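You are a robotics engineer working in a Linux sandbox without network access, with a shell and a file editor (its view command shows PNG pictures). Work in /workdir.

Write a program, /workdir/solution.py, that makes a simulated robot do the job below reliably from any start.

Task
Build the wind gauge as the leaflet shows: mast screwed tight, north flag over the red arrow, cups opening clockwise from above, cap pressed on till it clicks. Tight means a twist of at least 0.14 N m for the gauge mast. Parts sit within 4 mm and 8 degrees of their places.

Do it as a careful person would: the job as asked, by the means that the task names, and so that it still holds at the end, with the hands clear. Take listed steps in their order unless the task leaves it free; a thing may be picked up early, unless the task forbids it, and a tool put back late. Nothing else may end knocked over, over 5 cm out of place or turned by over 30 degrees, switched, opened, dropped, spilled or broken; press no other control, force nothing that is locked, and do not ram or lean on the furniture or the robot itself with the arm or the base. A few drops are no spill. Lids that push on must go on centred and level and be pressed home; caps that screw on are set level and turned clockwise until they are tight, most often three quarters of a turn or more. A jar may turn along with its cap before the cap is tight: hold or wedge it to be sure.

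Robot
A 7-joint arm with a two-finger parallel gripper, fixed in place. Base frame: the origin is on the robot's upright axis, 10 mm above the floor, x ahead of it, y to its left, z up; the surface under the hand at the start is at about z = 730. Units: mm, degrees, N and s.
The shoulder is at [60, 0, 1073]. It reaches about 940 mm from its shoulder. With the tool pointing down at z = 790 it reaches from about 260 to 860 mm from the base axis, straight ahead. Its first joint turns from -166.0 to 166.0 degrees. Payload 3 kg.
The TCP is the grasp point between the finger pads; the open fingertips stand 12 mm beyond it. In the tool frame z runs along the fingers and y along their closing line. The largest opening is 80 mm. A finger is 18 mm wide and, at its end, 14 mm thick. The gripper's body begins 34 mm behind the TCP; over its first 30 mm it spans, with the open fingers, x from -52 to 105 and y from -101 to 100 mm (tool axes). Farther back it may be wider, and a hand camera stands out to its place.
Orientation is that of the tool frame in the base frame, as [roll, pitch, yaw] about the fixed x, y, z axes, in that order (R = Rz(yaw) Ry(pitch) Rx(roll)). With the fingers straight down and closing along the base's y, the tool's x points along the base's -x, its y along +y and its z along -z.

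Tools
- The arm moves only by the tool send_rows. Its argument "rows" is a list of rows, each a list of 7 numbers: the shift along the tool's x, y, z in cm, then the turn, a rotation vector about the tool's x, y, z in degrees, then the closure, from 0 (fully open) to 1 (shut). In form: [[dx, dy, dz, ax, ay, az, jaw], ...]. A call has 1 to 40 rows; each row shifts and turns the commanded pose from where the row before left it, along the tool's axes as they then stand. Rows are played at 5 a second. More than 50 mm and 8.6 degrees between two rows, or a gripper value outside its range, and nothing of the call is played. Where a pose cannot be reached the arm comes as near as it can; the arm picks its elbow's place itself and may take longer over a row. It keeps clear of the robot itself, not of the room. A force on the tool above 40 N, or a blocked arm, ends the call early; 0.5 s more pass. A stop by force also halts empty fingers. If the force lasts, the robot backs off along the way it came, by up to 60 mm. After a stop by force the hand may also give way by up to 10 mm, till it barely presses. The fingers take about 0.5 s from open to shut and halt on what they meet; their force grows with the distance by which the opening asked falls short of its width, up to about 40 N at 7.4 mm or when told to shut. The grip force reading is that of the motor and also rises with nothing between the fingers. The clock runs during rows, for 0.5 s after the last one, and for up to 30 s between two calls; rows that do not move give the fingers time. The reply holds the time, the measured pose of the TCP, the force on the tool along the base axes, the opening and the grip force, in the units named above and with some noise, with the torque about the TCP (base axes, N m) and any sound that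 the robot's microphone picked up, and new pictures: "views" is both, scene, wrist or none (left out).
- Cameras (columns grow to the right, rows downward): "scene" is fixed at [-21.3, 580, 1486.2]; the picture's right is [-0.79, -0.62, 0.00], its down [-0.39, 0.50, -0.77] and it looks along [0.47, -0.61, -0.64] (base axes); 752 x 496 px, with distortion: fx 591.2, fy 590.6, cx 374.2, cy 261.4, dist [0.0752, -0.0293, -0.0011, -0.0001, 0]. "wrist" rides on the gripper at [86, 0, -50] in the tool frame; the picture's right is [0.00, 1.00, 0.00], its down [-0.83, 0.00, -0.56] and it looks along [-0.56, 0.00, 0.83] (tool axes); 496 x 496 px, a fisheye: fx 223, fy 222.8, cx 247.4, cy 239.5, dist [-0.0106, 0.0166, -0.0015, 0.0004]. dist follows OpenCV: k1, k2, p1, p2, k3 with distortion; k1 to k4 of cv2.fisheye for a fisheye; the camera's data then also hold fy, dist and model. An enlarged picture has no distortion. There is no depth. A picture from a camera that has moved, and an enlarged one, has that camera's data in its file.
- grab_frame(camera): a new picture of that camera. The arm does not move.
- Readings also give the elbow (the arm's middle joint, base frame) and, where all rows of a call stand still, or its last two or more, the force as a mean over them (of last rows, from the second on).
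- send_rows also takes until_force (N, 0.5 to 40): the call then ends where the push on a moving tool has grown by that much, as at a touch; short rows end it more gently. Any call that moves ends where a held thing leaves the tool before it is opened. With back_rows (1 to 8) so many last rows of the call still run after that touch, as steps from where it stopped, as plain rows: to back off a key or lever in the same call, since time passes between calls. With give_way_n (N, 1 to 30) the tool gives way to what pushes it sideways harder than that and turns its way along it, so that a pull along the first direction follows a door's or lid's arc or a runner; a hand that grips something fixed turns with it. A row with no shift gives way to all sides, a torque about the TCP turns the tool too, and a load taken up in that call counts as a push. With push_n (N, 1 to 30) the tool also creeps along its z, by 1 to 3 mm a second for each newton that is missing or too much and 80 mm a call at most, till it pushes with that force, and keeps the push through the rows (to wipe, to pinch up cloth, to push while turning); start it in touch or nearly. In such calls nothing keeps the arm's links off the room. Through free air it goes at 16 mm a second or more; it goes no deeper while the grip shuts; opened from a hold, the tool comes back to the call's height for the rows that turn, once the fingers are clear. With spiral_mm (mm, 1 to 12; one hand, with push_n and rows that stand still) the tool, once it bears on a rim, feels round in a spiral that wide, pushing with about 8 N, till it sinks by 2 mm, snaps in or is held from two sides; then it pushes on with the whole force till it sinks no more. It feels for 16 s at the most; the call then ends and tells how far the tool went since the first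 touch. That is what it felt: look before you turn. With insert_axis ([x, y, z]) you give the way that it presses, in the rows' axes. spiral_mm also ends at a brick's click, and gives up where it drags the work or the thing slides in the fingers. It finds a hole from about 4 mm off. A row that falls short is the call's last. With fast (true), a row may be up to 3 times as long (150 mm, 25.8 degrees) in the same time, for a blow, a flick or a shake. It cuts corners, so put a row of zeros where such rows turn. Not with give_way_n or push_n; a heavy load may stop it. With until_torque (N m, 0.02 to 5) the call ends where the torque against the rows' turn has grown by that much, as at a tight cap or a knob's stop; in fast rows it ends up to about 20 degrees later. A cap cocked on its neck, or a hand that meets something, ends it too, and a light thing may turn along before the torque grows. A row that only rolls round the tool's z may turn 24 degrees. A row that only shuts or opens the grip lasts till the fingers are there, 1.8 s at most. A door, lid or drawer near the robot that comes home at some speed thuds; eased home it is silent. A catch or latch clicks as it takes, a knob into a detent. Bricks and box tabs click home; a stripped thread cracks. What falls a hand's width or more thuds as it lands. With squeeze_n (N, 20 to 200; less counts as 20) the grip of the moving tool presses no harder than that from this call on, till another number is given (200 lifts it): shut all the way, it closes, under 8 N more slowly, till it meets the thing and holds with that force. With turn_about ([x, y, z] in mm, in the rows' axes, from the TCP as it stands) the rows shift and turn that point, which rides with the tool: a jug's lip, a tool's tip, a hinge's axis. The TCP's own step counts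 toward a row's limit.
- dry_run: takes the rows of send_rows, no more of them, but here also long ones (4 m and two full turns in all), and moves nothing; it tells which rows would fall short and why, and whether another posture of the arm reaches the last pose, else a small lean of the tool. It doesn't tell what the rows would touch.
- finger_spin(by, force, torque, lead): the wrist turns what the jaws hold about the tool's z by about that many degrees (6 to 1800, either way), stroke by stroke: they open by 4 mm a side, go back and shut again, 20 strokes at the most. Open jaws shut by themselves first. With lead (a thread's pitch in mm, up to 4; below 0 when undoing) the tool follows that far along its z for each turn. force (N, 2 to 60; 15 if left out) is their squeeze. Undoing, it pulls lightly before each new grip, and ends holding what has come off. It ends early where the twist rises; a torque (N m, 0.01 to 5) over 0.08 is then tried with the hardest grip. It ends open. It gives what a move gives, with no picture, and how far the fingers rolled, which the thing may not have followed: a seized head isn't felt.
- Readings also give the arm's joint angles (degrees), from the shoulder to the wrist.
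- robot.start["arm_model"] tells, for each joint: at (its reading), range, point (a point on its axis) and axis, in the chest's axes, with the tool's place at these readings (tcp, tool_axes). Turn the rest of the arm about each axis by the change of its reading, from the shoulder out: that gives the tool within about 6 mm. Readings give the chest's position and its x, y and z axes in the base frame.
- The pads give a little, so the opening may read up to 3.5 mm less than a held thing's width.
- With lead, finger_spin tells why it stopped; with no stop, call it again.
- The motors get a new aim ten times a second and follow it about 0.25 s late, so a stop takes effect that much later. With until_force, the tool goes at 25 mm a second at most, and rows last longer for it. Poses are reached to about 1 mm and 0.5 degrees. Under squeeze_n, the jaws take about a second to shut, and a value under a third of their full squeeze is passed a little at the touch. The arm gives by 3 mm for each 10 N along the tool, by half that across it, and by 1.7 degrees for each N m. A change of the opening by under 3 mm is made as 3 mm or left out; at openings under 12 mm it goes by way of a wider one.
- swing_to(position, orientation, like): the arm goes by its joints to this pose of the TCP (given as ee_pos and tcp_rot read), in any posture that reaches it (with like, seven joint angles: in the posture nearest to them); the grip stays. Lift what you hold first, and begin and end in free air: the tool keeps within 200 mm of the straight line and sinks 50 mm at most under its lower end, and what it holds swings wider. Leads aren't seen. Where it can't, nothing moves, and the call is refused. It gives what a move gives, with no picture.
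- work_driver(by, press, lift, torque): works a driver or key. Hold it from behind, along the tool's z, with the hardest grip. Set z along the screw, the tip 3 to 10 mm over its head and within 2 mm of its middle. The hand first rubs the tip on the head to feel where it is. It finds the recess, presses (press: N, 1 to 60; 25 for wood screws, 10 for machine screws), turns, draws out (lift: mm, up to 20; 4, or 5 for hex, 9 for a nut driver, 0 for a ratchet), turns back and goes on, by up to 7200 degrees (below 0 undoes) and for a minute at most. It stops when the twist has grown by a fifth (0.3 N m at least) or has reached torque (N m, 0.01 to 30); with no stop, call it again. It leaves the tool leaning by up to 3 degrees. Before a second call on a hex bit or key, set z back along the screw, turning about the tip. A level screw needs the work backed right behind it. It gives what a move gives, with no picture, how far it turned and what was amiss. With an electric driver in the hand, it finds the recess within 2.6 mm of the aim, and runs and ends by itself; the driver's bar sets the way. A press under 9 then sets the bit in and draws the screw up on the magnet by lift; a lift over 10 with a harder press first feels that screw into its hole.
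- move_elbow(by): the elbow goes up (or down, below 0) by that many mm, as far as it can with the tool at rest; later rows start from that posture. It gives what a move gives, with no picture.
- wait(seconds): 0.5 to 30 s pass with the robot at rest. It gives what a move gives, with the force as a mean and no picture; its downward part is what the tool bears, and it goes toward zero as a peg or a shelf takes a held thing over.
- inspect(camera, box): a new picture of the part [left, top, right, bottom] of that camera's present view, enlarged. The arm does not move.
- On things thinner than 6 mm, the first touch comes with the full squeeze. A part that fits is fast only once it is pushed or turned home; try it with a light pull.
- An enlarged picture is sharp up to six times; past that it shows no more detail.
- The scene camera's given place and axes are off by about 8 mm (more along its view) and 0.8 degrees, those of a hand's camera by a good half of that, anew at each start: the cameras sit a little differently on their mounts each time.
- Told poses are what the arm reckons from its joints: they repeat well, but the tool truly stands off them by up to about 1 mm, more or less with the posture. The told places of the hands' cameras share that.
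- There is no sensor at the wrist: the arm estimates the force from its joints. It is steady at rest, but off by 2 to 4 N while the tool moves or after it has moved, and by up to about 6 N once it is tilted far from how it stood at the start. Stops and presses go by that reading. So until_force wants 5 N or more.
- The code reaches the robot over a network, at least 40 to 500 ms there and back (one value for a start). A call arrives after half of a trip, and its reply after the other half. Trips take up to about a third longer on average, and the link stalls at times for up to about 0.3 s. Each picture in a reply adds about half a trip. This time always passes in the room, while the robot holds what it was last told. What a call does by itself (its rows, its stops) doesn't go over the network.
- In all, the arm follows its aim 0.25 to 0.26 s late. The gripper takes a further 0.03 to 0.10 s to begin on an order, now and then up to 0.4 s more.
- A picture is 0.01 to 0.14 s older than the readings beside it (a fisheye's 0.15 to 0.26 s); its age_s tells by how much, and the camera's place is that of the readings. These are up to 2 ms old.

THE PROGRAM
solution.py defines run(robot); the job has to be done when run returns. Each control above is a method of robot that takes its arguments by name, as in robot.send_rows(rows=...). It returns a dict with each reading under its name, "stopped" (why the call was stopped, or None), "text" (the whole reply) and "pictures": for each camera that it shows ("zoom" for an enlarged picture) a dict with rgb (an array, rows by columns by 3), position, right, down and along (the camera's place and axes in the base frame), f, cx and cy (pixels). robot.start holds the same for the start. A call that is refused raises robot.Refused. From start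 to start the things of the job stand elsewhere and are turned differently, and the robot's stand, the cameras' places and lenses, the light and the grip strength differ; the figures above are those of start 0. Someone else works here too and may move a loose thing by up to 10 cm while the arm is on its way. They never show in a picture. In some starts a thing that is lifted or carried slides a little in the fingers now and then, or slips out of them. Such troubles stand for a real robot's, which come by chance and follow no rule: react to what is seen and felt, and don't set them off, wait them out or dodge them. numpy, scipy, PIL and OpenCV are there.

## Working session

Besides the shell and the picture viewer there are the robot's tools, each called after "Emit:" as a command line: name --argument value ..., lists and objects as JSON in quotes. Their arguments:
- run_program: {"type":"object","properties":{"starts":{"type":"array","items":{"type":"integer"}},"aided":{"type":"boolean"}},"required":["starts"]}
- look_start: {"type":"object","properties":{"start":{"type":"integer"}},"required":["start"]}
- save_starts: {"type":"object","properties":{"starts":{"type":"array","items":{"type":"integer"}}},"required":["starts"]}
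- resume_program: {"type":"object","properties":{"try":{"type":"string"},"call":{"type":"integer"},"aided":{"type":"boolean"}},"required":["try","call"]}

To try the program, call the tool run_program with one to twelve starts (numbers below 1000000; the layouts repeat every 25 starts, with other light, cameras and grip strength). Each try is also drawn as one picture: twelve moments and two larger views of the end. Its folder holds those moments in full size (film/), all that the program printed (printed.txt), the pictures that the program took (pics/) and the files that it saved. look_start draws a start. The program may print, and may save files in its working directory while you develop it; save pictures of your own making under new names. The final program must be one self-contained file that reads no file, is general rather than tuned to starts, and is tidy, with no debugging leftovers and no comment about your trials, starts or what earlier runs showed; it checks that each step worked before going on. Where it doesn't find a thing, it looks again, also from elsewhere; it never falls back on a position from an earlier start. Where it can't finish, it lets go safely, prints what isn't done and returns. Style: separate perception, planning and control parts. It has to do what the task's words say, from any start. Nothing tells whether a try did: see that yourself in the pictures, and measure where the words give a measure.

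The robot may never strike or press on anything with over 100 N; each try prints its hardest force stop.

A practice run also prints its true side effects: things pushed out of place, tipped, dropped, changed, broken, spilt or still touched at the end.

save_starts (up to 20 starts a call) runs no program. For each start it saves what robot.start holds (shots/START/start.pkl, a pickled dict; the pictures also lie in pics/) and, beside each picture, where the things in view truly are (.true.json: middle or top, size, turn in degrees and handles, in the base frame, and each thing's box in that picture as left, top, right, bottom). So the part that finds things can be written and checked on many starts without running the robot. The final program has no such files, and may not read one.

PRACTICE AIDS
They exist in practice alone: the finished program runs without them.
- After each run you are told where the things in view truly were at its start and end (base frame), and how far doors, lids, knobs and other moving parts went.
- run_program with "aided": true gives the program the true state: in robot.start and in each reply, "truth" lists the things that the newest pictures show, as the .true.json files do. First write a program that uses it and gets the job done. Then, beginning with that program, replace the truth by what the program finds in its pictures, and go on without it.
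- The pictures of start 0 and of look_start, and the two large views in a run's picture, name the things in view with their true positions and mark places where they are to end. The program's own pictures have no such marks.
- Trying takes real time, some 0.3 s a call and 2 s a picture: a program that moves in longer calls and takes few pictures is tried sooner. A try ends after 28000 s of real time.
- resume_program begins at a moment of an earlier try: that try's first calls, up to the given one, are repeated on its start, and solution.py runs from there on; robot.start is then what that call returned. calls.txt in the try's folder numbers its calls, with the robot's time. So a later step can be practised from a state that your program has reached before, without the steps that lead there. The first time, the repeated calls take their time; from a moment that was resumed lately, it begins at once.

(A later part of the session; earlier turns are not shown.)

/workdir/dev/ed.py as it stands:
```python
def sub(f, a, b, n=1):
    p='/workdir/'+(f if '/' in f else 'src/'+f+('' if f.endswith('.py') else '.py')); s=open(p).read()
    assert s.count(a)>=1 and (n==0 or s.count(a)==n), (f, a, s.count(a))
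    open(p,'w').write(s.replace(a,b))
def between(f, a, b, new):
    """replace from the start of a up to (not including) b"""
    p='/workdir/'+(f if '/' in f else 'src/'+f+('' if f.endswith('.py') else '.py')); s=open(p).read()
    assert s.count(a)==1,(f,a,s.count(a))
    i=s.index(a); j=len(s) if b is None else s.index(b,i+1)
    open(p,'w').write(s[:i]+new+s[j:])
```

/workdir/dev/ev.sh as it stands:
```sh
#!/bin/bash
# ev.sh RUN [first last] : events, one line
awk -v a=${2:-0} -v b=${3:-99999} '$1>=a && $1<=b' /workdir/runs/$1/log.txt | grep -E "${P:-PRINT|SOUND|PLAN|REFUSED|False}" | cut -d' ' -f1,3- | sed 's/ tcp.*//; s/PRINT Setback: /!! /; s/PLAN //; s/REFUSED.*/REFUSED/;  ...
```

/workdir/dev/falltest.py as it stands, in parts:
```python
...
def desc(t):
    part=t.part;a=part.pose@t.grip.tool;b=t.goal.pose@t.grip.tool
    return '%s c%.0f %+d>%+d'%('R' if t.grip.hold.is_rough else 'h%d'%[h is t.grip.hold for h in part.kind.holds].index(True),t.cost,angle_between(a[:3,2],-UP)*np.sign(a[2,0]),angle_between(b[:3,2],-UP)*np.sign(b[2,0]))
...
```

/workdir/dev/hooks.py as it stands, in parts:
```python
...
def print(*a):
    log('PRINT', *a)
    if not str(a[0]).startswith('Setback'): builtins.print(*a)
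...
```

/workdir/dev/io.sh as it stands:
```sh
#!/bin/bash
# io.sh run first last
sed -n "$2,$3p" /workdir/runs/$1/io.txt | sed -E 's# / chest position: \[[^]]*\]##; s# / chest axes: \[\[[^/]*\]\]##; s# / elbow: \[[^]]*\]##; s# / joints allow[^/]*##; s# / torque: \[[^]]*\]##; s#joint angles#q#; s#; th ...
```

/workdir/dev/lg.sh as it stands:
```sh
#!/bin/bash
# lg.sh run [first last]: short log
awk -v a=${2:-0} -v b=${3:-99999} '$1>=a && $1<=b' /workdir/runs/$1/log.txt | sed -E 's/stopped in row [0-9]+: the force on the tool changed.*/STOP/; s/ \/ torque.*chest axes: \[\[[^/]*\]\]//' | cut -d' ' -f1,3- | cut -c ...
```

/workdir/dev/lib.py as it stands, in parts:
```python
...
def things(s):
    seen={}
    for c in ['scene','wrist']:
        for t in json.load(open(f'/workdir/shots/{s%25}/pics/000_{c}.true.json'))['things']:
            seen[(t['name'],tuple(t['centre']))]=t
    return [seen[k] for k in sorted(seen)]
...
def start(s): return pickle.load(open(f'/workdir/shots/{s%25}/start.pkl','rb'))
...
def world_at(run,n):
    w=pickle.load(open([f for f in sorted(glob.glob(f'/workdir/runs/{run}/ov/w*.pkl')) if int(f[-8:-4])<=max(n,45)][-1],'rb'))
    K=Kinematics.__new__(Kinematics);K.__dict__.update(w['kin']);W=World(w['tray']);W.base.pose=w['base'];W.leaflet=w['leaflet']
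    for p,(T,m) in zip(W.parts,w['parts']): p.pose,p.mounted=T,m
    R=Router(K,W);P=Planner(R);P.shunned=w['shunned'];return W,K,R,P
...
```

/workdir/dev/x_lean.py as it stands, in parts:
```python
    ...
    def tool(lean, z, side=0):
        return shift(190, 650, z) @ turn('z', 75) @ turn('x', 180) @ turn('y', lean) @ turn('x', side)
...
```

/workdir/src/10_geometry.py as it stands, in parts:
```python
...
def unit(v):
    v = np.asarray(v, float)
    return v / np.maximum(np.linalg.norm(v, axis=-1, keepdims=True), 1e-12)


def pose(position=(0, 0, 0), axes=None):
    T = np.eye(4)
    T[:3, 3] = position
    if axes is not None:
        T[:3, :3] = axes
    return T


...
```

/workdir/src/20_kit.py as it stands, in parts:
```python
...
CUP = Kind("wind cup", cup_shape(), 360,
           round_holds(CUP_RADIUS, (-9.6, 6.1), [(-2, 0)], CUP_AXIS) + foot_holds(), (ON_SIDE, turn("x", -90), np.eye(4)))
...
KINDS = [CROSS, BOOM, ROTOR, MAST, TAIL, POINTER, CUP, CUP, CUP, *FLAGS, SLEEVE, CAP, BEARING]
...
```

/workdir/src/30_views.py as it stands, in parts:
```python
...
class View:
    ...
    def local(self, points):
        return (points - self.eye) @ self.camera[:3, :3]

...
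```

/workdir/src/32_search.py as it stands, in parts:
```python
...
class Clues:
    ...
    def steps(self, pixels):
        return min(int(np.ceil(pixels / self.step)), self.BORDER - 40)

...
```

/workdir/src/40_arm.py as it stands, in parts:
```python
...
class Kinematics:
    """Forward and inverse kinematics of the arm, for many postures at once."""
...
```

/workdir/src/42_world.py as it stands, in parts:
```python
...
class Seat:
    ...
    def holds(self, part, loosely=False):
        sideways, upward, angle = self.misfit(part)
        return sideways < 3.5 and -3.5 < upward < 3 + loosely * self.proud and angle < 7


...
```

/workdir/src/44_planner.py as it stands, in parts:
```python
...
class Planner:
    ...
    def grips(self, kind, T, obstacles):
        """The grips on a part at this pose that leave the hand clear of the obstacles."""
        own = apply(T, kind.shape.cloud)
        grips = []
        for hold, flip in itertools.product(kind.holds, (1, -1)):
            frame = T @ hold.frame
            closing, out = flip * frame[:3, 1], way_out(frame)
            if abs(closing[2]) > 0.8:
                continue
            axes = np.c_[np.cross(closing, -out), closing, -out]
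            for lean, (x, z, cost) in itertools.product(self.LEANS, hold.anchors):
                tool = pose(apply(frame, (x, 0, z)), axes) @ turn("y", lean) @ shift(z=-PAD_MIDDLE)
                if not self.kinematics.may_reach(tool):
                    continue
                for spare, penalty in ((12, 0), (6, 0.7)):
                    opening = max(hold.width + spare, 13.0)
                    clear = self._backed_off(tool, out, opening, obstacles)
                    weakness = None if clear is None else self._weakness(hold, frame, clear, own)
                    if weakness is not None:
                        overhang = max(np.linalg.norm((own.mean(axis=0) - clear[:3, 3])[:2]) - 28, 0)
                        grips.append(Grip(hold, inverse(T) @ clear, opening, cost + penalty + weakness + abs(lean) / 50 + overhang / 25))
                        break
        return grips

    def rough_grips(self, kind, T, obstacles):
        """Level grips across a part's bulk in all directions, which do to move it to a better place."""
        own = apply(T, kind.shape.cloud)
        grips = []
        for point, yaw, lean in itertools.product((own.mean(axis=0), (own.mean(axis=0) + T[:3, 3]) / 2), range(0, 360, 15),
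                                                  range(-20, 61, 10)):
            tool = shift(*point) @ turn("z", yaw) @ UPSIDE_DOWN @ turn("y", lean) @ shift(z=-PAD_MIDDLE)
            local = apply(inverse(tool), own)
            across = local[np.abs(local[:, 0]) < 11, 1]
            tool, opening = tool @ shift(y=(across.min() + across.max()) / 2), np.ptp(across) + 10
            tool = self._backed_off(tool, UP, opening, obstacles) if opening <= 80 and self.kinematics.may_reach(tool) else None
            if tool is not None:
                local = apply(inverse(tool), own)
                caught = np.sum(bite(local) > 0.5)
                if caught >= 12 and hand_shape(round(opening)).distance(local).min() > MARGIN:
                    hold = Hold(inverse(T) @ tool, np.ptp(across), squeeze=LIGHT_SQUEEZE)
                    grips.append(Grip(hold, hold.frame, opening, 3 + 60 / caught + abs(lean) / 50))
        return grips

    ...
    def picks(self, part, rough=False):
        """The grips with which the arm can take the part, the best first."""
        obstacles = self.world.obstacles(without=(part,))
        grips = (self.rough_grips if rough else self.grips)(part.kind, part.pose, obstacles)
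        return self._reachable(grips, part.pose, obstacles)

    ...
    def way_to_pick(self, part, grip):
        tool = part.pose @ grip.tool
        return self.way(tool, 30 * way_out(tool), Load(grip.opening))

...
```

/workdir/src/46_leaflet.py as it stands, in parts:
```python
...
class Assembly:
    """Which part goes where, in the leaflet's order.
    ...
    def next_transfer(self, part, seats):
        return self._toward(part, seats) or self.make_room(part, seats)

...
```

View /workdir/pics/a.png

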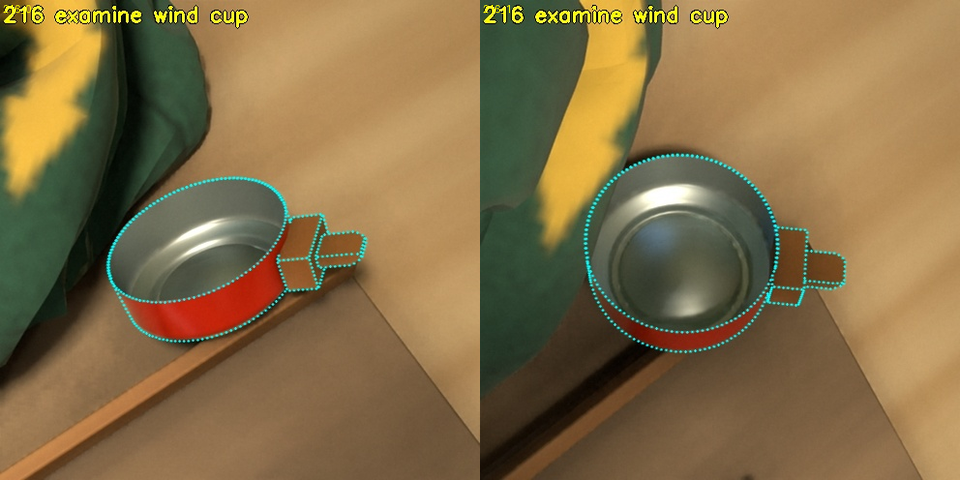

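```bash
cd /workdir && cat > /tmp/e.py <<'EOF'
exec(open('/workdir/dev/ed.py').read())
sub('44_planner','''        grips = []
        for point, yaw, lean in itertools.product((own.mean(axis=0), (own.mean(axis=0) + T[:3, 3]) / 2), range(0, 360, 15),
                                                  range(-20, 61, 10)):
''','''        middle = own.mean(axis=0)
        inward = unit((self.kinematics.shoulder - middle) * (1, 1, 0))
        points = [(middle, 0), ((middle + T[:3, 3]) / 2, 0), (middle + 7 * inward, 2), (middle + 13 * inward, 5)]
        grips = []
        for (point, cost), yaw, lean in itertools.product(points, range(0, 360, 15), range(-20, 61, 10)):
''')
sub('44_planner','3 + 60 / caught + abs(lean) / 50','3 + cost + 60 / caught + abs(lean) / 50')
EOF
python3 /tmp/e.py; cat > /tmp/a.py <<'EOF'
exec(open('/workdir/dev/falltest.py').read().split("if __name__")[0])
W,K,R,P=world_at('025_start39',1200)
p=[p for p in W.parts if p.kind is CUP and not p.mounted][0]
for gr in P.picks(p,True):
    t=p.pose@gr.tool;print(gr.tool[:3,3],t[:3,2],gr.cost,gr.opening,P.way_to_pick(p,gr) is not None)
A=Assembly(P);t=A.next_transfer(p,[s for s in A.steps[p] if not any(s.holds(q) for q in W.parts)]);print(t and desc(t))
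for s in range(25):
    st=start(s);sh=Kinematics(st).shoulder
    print(s,sorted([(int(np.linalg.norm(np.array(t['centre'])-sh)),t['name'].split()[-1]) for t in things(s) if any(t['name']==k.name for k in KINDS)])[-1],end='; ')
EOF
python3 /tmp/a.py
```

```text
[-14.55   4.16  33.09] [ 0.62  0.17 -0.77] 10.068782873122451 76.36037743507443 True
R c10 +40>+40
0 (899, 'cup'); 1 (834, 'cup'); 2 (931, 'flag'); 3 (910, 'flag'); 4 (820, 'cross'); 5 (865, 'cup'); 6 (844, 'sleeve'); 7 (941, 'flag'); 8 (804, 'sleeve'); 9 (832, 'flag'); 10 (756, 'cross'); 11 (788, 'cup'); 12 (843, 'cross'); 13 (877, 'flag'); 14 (940, 'cup'); 15 (886, 'cross'); 16 (820, 'flag'); 17 (944, 'flag'); 18 (758, 'cross'); 19 (840, 'flag'); 20 (907, 'cross'); 21 (793, 'cross'); 22 (820, 'cup'); 23 (939, 'cup'); 24 (853, 'cup'); 
```

```bash
cd /workdir && cat > /tmp/e.py <<'EOF'
exec(open('/workdir/dev/ed.py').read())
sub('44_planner','itertools.product(points, range(0, 360, 15), range(-20, 61, 10))','itertools.product(points, range(0, 360, 8), range(-20, 61, 8))')
sub('44_planner','''            across = local[np.abs(local[:, 0]) < 11, 1]
''','''            across = np.r_[local[np.abs(local[:, 0]) < 11, 1], 0]
''')
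EOF
python3 /tmp/e.py; sed -i '/^for s in range(25)/,$d' /tmp/a.py; time python3 /tmp/a.py;  dev/ev.sh 025_start42 | cut -c1-1500
```

```text
[-9.58  0.84 33.86] [ 0.69  0.1  -0.72] 8.633002998978998 77.1485456546334 True
[-10.15  -1.04  20.9 ] [ 0.48  0.72 -0.5 ] 8.81075577628948 75.83600431718503 True
[-15.56   2.38  32.04] [ 0.67  0.19 -0.72] 9.85340525239465 76.21587212606373 True
[-15.46   1.75  37.01] [ 0.69  0.1  -0.72] 10.191776170440347 70.77656112987141 True
[-14.86   3.12  32.47] [ 0.57  0.16 -0.81] 10.265696152126495 76.21587212606374 True
[-14.15   4.21  35.01] [ 0.58  0.08 -0.81] 10.726374255044151 76.58320990728453 True
R c9 +44>+44
49 west flag -> park R c3.8 +0>+0;73 east flag -> park R c11.0 +39>+39;84 REFUSED;87 !! the east flag can't be brought to its place in this grip.;100 east flag -> park h0 c1.8 +0>+0;124 cross -> base h5 c1.4 -5>-4;172 mast -> base h6 c1.2 +0>+0;282 south flag -> park h2 c8.9 +24>+24;307 south flag -> cross h0 c5.8 -20>+79;350 south flag -> holder h0 c2.5 +40>+39;399 north flag -> cross h0 c7.2 +40>-59;412 !! the fingers met something above the north flag.;419 north flag -> cross h0 c9.2 +39>-60;433 !! the fingers met something above the north flag.;440 north flag -> cross h0 c11.1 +35>-65;453 !! the fingers met something above the north flag.;460 north flag -> cross h0 c13.4 +40>-59;474 !! the fingers met something above the north flag.;481 north flag -> cross h0 c14.8 +35>-65;494 !! the fingers met something above the north flag.;501 north flag -> cross h0 c17.2 +40>-59;515 !! the fingers met something above the north flag.;522 north flag -> cross h0 c19.2 +39>-60;536 !! the fingers met something above the north flag.;543 north flag -> cross h0 c20.9 +35>-65;556 !! the fingers met something above the north flag.;563 north flag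 -> cross h0 c22.9 +34>-65;578 !! the fingers met something above the north flag.;585 north flag -> cross h0 c25.2 +40>-60;598 !! the fingers met something above the north flag.;605 north flag -> cross h0 c27.4 +40>-60;619 !! the fingers met something above the north flag.;626 north flag -> cross h0 c29.1 +35>-65;639 !! the fingers met something above t
real	0m1.805s
user	0m1.766s
sys	0m0.036s
```

```bash
cd /workdir && cat dev/surveytest.py; sed -n 186,262p src/32_search.py
```

```text
exec(open('/workdir/dev/lib.py').read())
from multiprocessing import Pool
def log(*a):
    if os.environ.get("V") and a[0]=="stock" and len(a)==4 and os.environ["V"] in a[1]: print(a[1],a[2],None if a[3] is None else to_vector(a[3]).round())
show_all=log
def f(run):
    s=int(run.split('start')[1]);W,K,R,P=world_at(run,0)
    n=[int(l.split('#')[1].split()[0]) for l in open(f'runs/{run}/log.txt') if '#' in l and 'stock' in l][0]
    V,_=shot(run,n);S=Scout.__new__(Scout);S.world=W;S.mistaken=[]
    E,B=recal(run);W.lay_out(B)
    for v in V:
        v.camera=v.told@E
        v.blockers=[b for b in v.blockers if not any(b[0] is k.shape for k in KINDS+[LEAFLET])]
    for p in W.parts:p.pose=None
    t=time.time();S._take_stock(W.parts,V,apply(W.tray, grid_of_spots(580,225)))
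    bad=[]
    for p in W.parts:
        d=min(np.linalg.norm(p.middle-t_['centre']) for t_ in things(s)+[dict(name=p.kind.name,centre=(0,0,0))] if t_['name']==p.kind.name) if p.pose is not None else -1
        if not 0<=d<8 and not (p.kind is ROTOR and 0<d<35): bad.append((p.kind.name,round(d)))
    print(run,bad,'%.0fs'%(time.time()-t),flush=True)
Pool(2).map(f,sys.argv[1:],1)
def distinct(scored, shape, count, at_one_place):
    """The best of (score, pose, ...) entries, leaving out those that are much like better ones."""
    kept, middles = [], []
    for entry in sorted(scored, key=lambda e: -e[0]):
        T = entry[1] @ shift(*shape.middle)
        gaps = np.reshape([gap(T, other) for other in middles], (-1, 2))
        if not np.any(np.all(gaps < (7, 25), axis=1)) and np.sum(gaps[:, 0] < 35) < at_one_place:
            kept.append(entry)
            middles.append(T)
            if len(kept) == count:
                break
    return kept


def refine(shape, T, views, reaches=(3.5, 2.5, 1.5, 1.0, 0.7)):
    """The fitted pose near T and its support."""
    views = showing(views, apply(T, shape.middle))[:3]
    T = fit_pose(shape, T, views, reaches, (20, 20, 5, 6, 6, 30))
    return support(shape, T, views), T


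def ring_evidence(T, views):
    """How clearly the views show the ring in a cup's bottom where this pose puts it."""
    radii, angles = np.meshgrid(np.arange(17.0, 23.5, 0.3), np.radians(np.arange(0, 360, 6)))
    ring = np.stack([radii * np.cos(angles), np.full_like(radii, 10.6), CUP_CENTRE + radii * np.sin(angles)], axis=-1)
    offsets = [(x, 0, z) for x, z in itertools.product(np.linspace(-1.2, 1.2, 5), repeat=2)]

    def roundness(view, offset):
        slopes = np.diff(sample(view.tone, view.project(apply(T, ring + offset))).mean(axis=2), axis=1)
        return np.linalg.norm(np.mean(slopes / (np.linalg.norm(slopes, axis=1, keepdims=True) + 4), axis=0))

    facing = [view for view in views if abs(unit(view.eye - T[:3, 3]) @ T[:3, 1]) > 0.55]
    return sum(max(roundness(view, offset) for offset in offsets) for view in facing) / max(len(facing), 1)


def right_side_up(fit, views):
    """A cup's outline is nearly the same either way round; the ring in its bottom tells which way it faces."""
    views = showing(views, apply(fit[1], CUP.shape.middle))[:3]
    other = refine(CUP.shape, fit[1] @ shift(y=-2) @ turn("z", 180), views)
    return max(fit, other, key=lambda entry: entry[0] + ring_evidence(entry[1], views)) if views else fit


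def arrow_north(fit, views):
    """The base's outline is the same after each quarter turn; the red arrow tells which way it faces."""
    marks = BASE.shape.skin[BASE.shape.skin_paint == ARROW.paint]

    def redness(T):
        return max(sample(view.paints[RED], view.project(apply(T, marks))[None]).mean() for view in views)

    T = max((fit[1] @ quarter for quarter in spoke_turns(4)), key=redness)
    return fit[0] * min(1.0, 2 * redness(T)), T


def search(kind, views, spots, reach, unusual=False):
    """The likeliest (support, pose) entries for a part whose middle is within reach of a point over one of the spots."""
    template = Template(kind.shape)
    turns = resting_turns(kind, unusual)
    guesses = []
    for spot in spots:
        for view in showing(views, spot, -30)[:1]:
            if template.may_show(view, spot, reach):
                guesses += [(*template.slid(set_down(kind.shape, turned, spot), view, reach), view) for turned in turns]
    fits = []
    for _, T, view in distinct(guesses, kind.shape, *((8, 6) if len(spots) == 1 else (14, 3))):
        near = showing(views, apply(T, kind.shape.middle))
        starts = [T] + [template.at_best_height(P, view, near) for P in (T, template.slid(T, view, 12)[1])]
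        fit = max((refine(kind.shape, P, views) for P in starts), key=lambda entry: entry[0])
        disambiguate = {CUP: right_side_up, BASE: arrow_north}.get(kind)
        fits.append(disambiguate(fit, views) if disambiguate and fit[0] > 0.3 else fit)
    return sorted(fits, key=lambda fit: -fit[0])


def red_spots(view, level):
    """Where on this level the view shows patches of red."""
    _, _, stats, centres = cv2.connectedComponentsWithStats((view.paints[RED] > 0.6).astype(np.uint8))
    largest = 1 + np.argsort(-stats[1:, cv2.CC_STAT_AREA])[:15]
    return view.on_level(centres[largest], level)
```

```bash
cd /workdir && for r in runs/025_start*; do grep -E "PRINT Setback|REFUSED|left the tool" $r/log.txt | awk -v r=${r: -2} '{n=$1;$1="";$2="";k=substr($0,1,75); sub(/PRINT Setback: the /,"",k); if(k~/REFUSED/)k="REFUSED"; c[k]=c[k]" "n} END{for(k in c) print r,k,substr(c[k],1,40)}'; done; grep REFUSED runs/025_start*/log.txt | sed 's/.*REFUSED//' | sed -E 's/[0-9.]+/N/g' | sort | uniq -c
```

```text
25   vane boom is nowhere to be seen.  944 1007 1070 1145 1208 1271 1341 1404
25   vane boom sticks on its way down.  781 830
25   brass bearing has not come up with the hand.  620
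25   PRINT Setback: a swing was stopped.  411
25 REFUSED  355
26   fingers met something above the north flag.  351
26   wind cup can't be brought to its place in this grip.  1088
27   wind cup doesn't find its way in.  1430 1551
27   spacer sleeve sticks on its way down.  1003 1069
28   fingers met something above the wind cup.  1029
28 REFUSED  1186
32   north flag can't be brought to its place in this grip.  381
32   compass cross is no longer where it lay.  145
32 REFUSED  381 381 381 381 381 381 381 381 381 381
33   spacer sleeve has not come up with the hand.  1223
33   hand has no way to take the vane pointer.  1124
33   brass bearing is no longer where it lay.  667
33   PRINT Setback: a swing was stopped.  808
38   south flag has not come up with the hand.  653
38   vane boom can't be brought to its place in this grip.  1124 1155 1186
38   south flag can't be brought to its place in this grip.  744
38   hand has no way to take the vane tail.  1615
38   vane tail can't be brought to its place in this grip.  1414
39   hand has no way to take the wind cup.  1231 1273 1314 1356 1397 1438
39   brass bearing sticks on its way down.  704
39   brass bearing is no longer where it lay.  659
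42   fingers met something above the north flag.  412 433 453 474 494 515 536 556 578 598
42   east flag can't be brought to its place in this grip.  87
42 REFUSED  84 84 84 85 85 85 85 85 86 87 87 87 87 
45   hand met something on its way out.  420
45   jaws missed the west flag.  531
45   brass bearing can't be brought to its place in this gr  762
45   brass bearing is no longer where it lay.  728
45 REFUSED  1163
48   wind cup doesn't find its way in.  1179
48   vane boom has not come up with the hand.  706
      1  swing_to it found no way there; nothing moved [-N -N -N N N N -N]
      1  swing_to it found no way there; nothing moved [N N -N N -N N N]
     27  swing_to it found no way there; nothing moved [N N N N N N -N]
     24  swing_to it found no way there; nothing moved [N N N N N N N]
```

```bash
cd /workdir && for a in "25 620" "33 1223" "38 653" "48 706" "45 420" "27 1003" "27 1069"; do set -- $a; dev/io.sh 025_start$1 $2 $2 | sed 's/ \/ q: \[[^]]*\]//; s/ \/ tcp_rot: \[[^]]*\]//; s/t: [0-9.]* \/ //' | cut -c1-330; done; dev/lg.sh 025_start48 690 706; dev/lg.sh 025_start27 975 1130 | grep -vE "align|stock" | cut -c1-110; dev/lg.sh 025_start38 1105 1124
```

```text
620 send_rows {'rows': (7, '[19.4 -0 -22.9 0 0 0]'), 'until_force': 15} -> ee_pos: [498.8, 101.6, 783.6] / force: [-2.6, 0.6, -1.6] / opening: 0.0 / gripper_force: 18.2/ stopped in row 7: the held thing left the tool
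1223 send_rows {'rows': (7, '[0.1 -0.1 -30 0 0 0]'), 'until_force': 15} -> ee_pos: [231.7, 587.2, 823.8] / force: [-0.4, 0.2, -1.6] / opening: 0.0 / gripper_force: 23.7/ stopped in row 7: the held thing left the tool
653 send_rows {'rows': (6, '[-2.6 0 -29.9 0 0 0]'), 'until_force': 15} -> ee_pos: [587.6, 356.3, 824.6] / force: [-0.5, -1.5, -2.7] / opening: 0.0 / gripper_force: 25.6/ stopped in row 6: the held thing left the tool
706 send_rows {'rows': (7, '[26 -0 -15 0 0 0]'), 'until_force': 15} -> ee_pos: [170.6, 543.7, 800.7] / force: [0.5, -2.0, -0.6] / opening: 0.0 / gripper_force: 32.2/ stops so far: 1, the hardest at 50 N / stopped in row 7: the held thing left the tool
420 send_rows {'rows': (4, '[-16.4 0.2 -45.1 0 0 0]')} -> ee_pos: [248.8, 741.6, 838.1] / force: [-1.2, -1.9, -2.2] / opening: 16.4 / gripper_force: 0.1/ stopped in row 4: the held thing left the tool
1003 send_rows {'rows': (6, '[0 0.1 7 0 0 0]'), 'until_force': 20} -> ee_pos: [477.9, 518.3, 948.4] / force: [-0.6, -4.4, 12.5] / opening: 15.8 / gripper_force: 39.6/ stops so far: 1, the hardest at 40 N
1069 send_rows {'rows': (6, '[0 -0 7 0 0 0]'), 'until_force': 20} -> ee_pos: [479.0, 533.1, 948.2] / force: [-4.0, -4.1, 12.8] / opening: 16.1 / gripper_force: 40.3/ stops so far: 1, the hardest at 40 N
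691 #97 examine vane boom 0.91
691 PLAN vane boom -> gauge mast h0 c2.6 +60>+59 tcp[30.6 0 15.6]
697 #98 measure gauge mast 0.68 [0.1 0.3 -0.1 0.1 -0.1 -0]
702 #99 hover vane boom 0.85 [0.1 0.6 -0 0 -0 0.4]
705 shut 11.90 12.00 [-2 -0.5 0.9 -0.1 -0.1 0.1]
706 PRINT Setback: the vane boom has not come up with the hand.
976 #144 measure gauge mast 0.76 [0.1 -0.1 0.1 0 -0.1 -0]
981 #145 hover spacer sleeve 0.82 [0.8 -0.4 -0 0 0 -0]
984 shut 16.10 16 [0.3 0.5 0.7 0.2 -0.1 0.3]
987 #146 held spacer sleeve 0.70 [0.1 0.1 0.2 -0.1 -0 -0] 16.10
993 #147 held spacer sleeve 0.71 [-0.1 -0.2 -0.1 0.1 -0 0] 16.10
993 #148 carrier gauge mast 0.76 [-0.1 0.1 -0 0 0 0]
996 enter [0.5 -0.2 -6.8] [2.2 0.4 1.5] None
997 down [0.2 0.1 57.5] [2.9 0.8 3.3] None
998 down [0.3 0.2 31.6] [-0.9 -1.4 1.2] None
999 down [0.1 -0.1 6.4] [-0.7 0 0.5] None
1000 down [0.2 0.2 3.4] [-0.5 -0.6 1.1] None
1001 home [0.5 0.4 3] [0 -0.6 2.1] STOP
1002 home [0.8 0.2 3] [-0.7 -2.3 2] STOP
1003 home [0.9 0.4 3] [-0.6 -4.4 12.5] None
1003 PRINT Setback: the spacer sleeve sticks on its way down.
1018 #149 examine spacer sleeve 0.77
1018 PLAN spacer sleeve -> gauge mast h10 c1.2 +0>+0 tcp[0 -0 53]
1024 #150 measure gauge mast 0.32 [-0.1 -0.1 0 0.2 0 0]
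1036 #151 measure base 0.76 [0 -0.2 0.2 -0 -0 0.1]
1042 #152 measure gauge mast 0.72 [-0.7 -0.3 1 0.1 0.2 0]
1047 #153 hover spacer sleeve 0.81 [-0.2 -0.4 -0 0 -0 0]
1050 shut 16.10 16 [0.7 0.2 0.8 0.3 -0.2 0.3]
1053 #154 held spacer sleeve 0.78 [0.1 0.1 0.3 0 -0 -0] 16.10
1059 #155 held spacer sleeve 0.73 [0.1 0.1 0.3 -0 -0 -0] 16.10
1059 #156 carrier gauge mast 0.74 [-0.1 0.1 0 -0 -0 0]
1062 enter [-0.1 -0.6 -6.9] [-1 -0.1 1.2] None
1063 down [-0.1 -0.1 57.5] [0 -0.3 0.8] None
1064 down [-0 -0.2 31.7] [-0.9 -0.5 1] None
1065 down [-0 -0 7] [-1.7 -0.4 0.9] None
1066 down [0.1 -0.3 3] [-1.4 -0.1 1.4] None
1067 home [0.1 -0.2 3] [-1.4 -0.7 1.9] STOP
1068 home [0.1 -0.2 3] [-1.8 -1.2 1.5] STOP
1069 home [0.1 -0.1 2.9] [-4 -4.1 12.8] None
1069 PRINT Setback: the spacer sleeve sticks on its way down.
1084 #157 examine spacer sleeve 0.83
1084 PLAN spacer sleeve -> gauge mast h10 c1.2 +0>+0 tcp[0 -0 53]
1090 #158 measure gauge mast 0.66 [0 -0.2 0.1 -0.1 -0.1 0]
1095 #159 hover spacer sleeve 0.83 [0.2 -0.3 -0 0 -0 -0]
1098 shut 15.20 16 [-1.1 0.5 -0.2 0.1 0.2 -0.3]
1101 #160 held spacer sleeve 0.68 [0 0 0.1 0.1 -0 0] 15.20
1107 #161 held spacer sleeve 0.86 [-2 0.2 1.3 0.4 0.4 0.2] 15.20
1107 #162 carrier gauge mast 0.68 [0.3 0.1 0 -0 0 -0]
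1110 enter [-0.1 0.2 -6.9] [-0.1 -1.2 1.9] None
1111 down [0.1 0.4 57.2] [-0.8 0.5 0.5] None
1112 down [-0 -0 31.9] [-1.4 0.5 1.5] None
1113 down [-0.1 0.2 6.7] [-0.2 0.4 0.9] None
1114 down [-0.2 0.3 3.2] [0.1 0 0.4] None
1115 home [-0.2 0.7 1.1] [0.2 0.2 1.7] STOP
1124 #163 measure gauge mast 0.67 [-0.4 -0.3 0.1 -0 -0 0]
1130 #164 measure spacer sleeve 0.89 [0.2 -0.1 1 0 0.1 0]
1130 MOUNTED spacer sleeve True [0.2 1 0.1]
1107 #168 examine vane boom 0.88
1107 PLAN vane boom -> gauge mast h1 c1.8 +20>+20 tcp[-29 0 15.5]
1113 #169 measure gauge mast 0.82 [-0.5 0.5 -0.6 -0.2 0.4 -0]
1118 #170 hover vane boom 0.86 [-1.2 1.1 0 -0 0 -0]
1121 shut 11.40 12.00 [-0.3 -0.1 1.1 0.2 -0 -0.2]
1124 #171 held vane boom 0.89 [0.5 -1 -1.3 0.1 -0.2 0] 11.40
1124 PRINT Setback: the vane boom can't be brought to its place in this grip.
```

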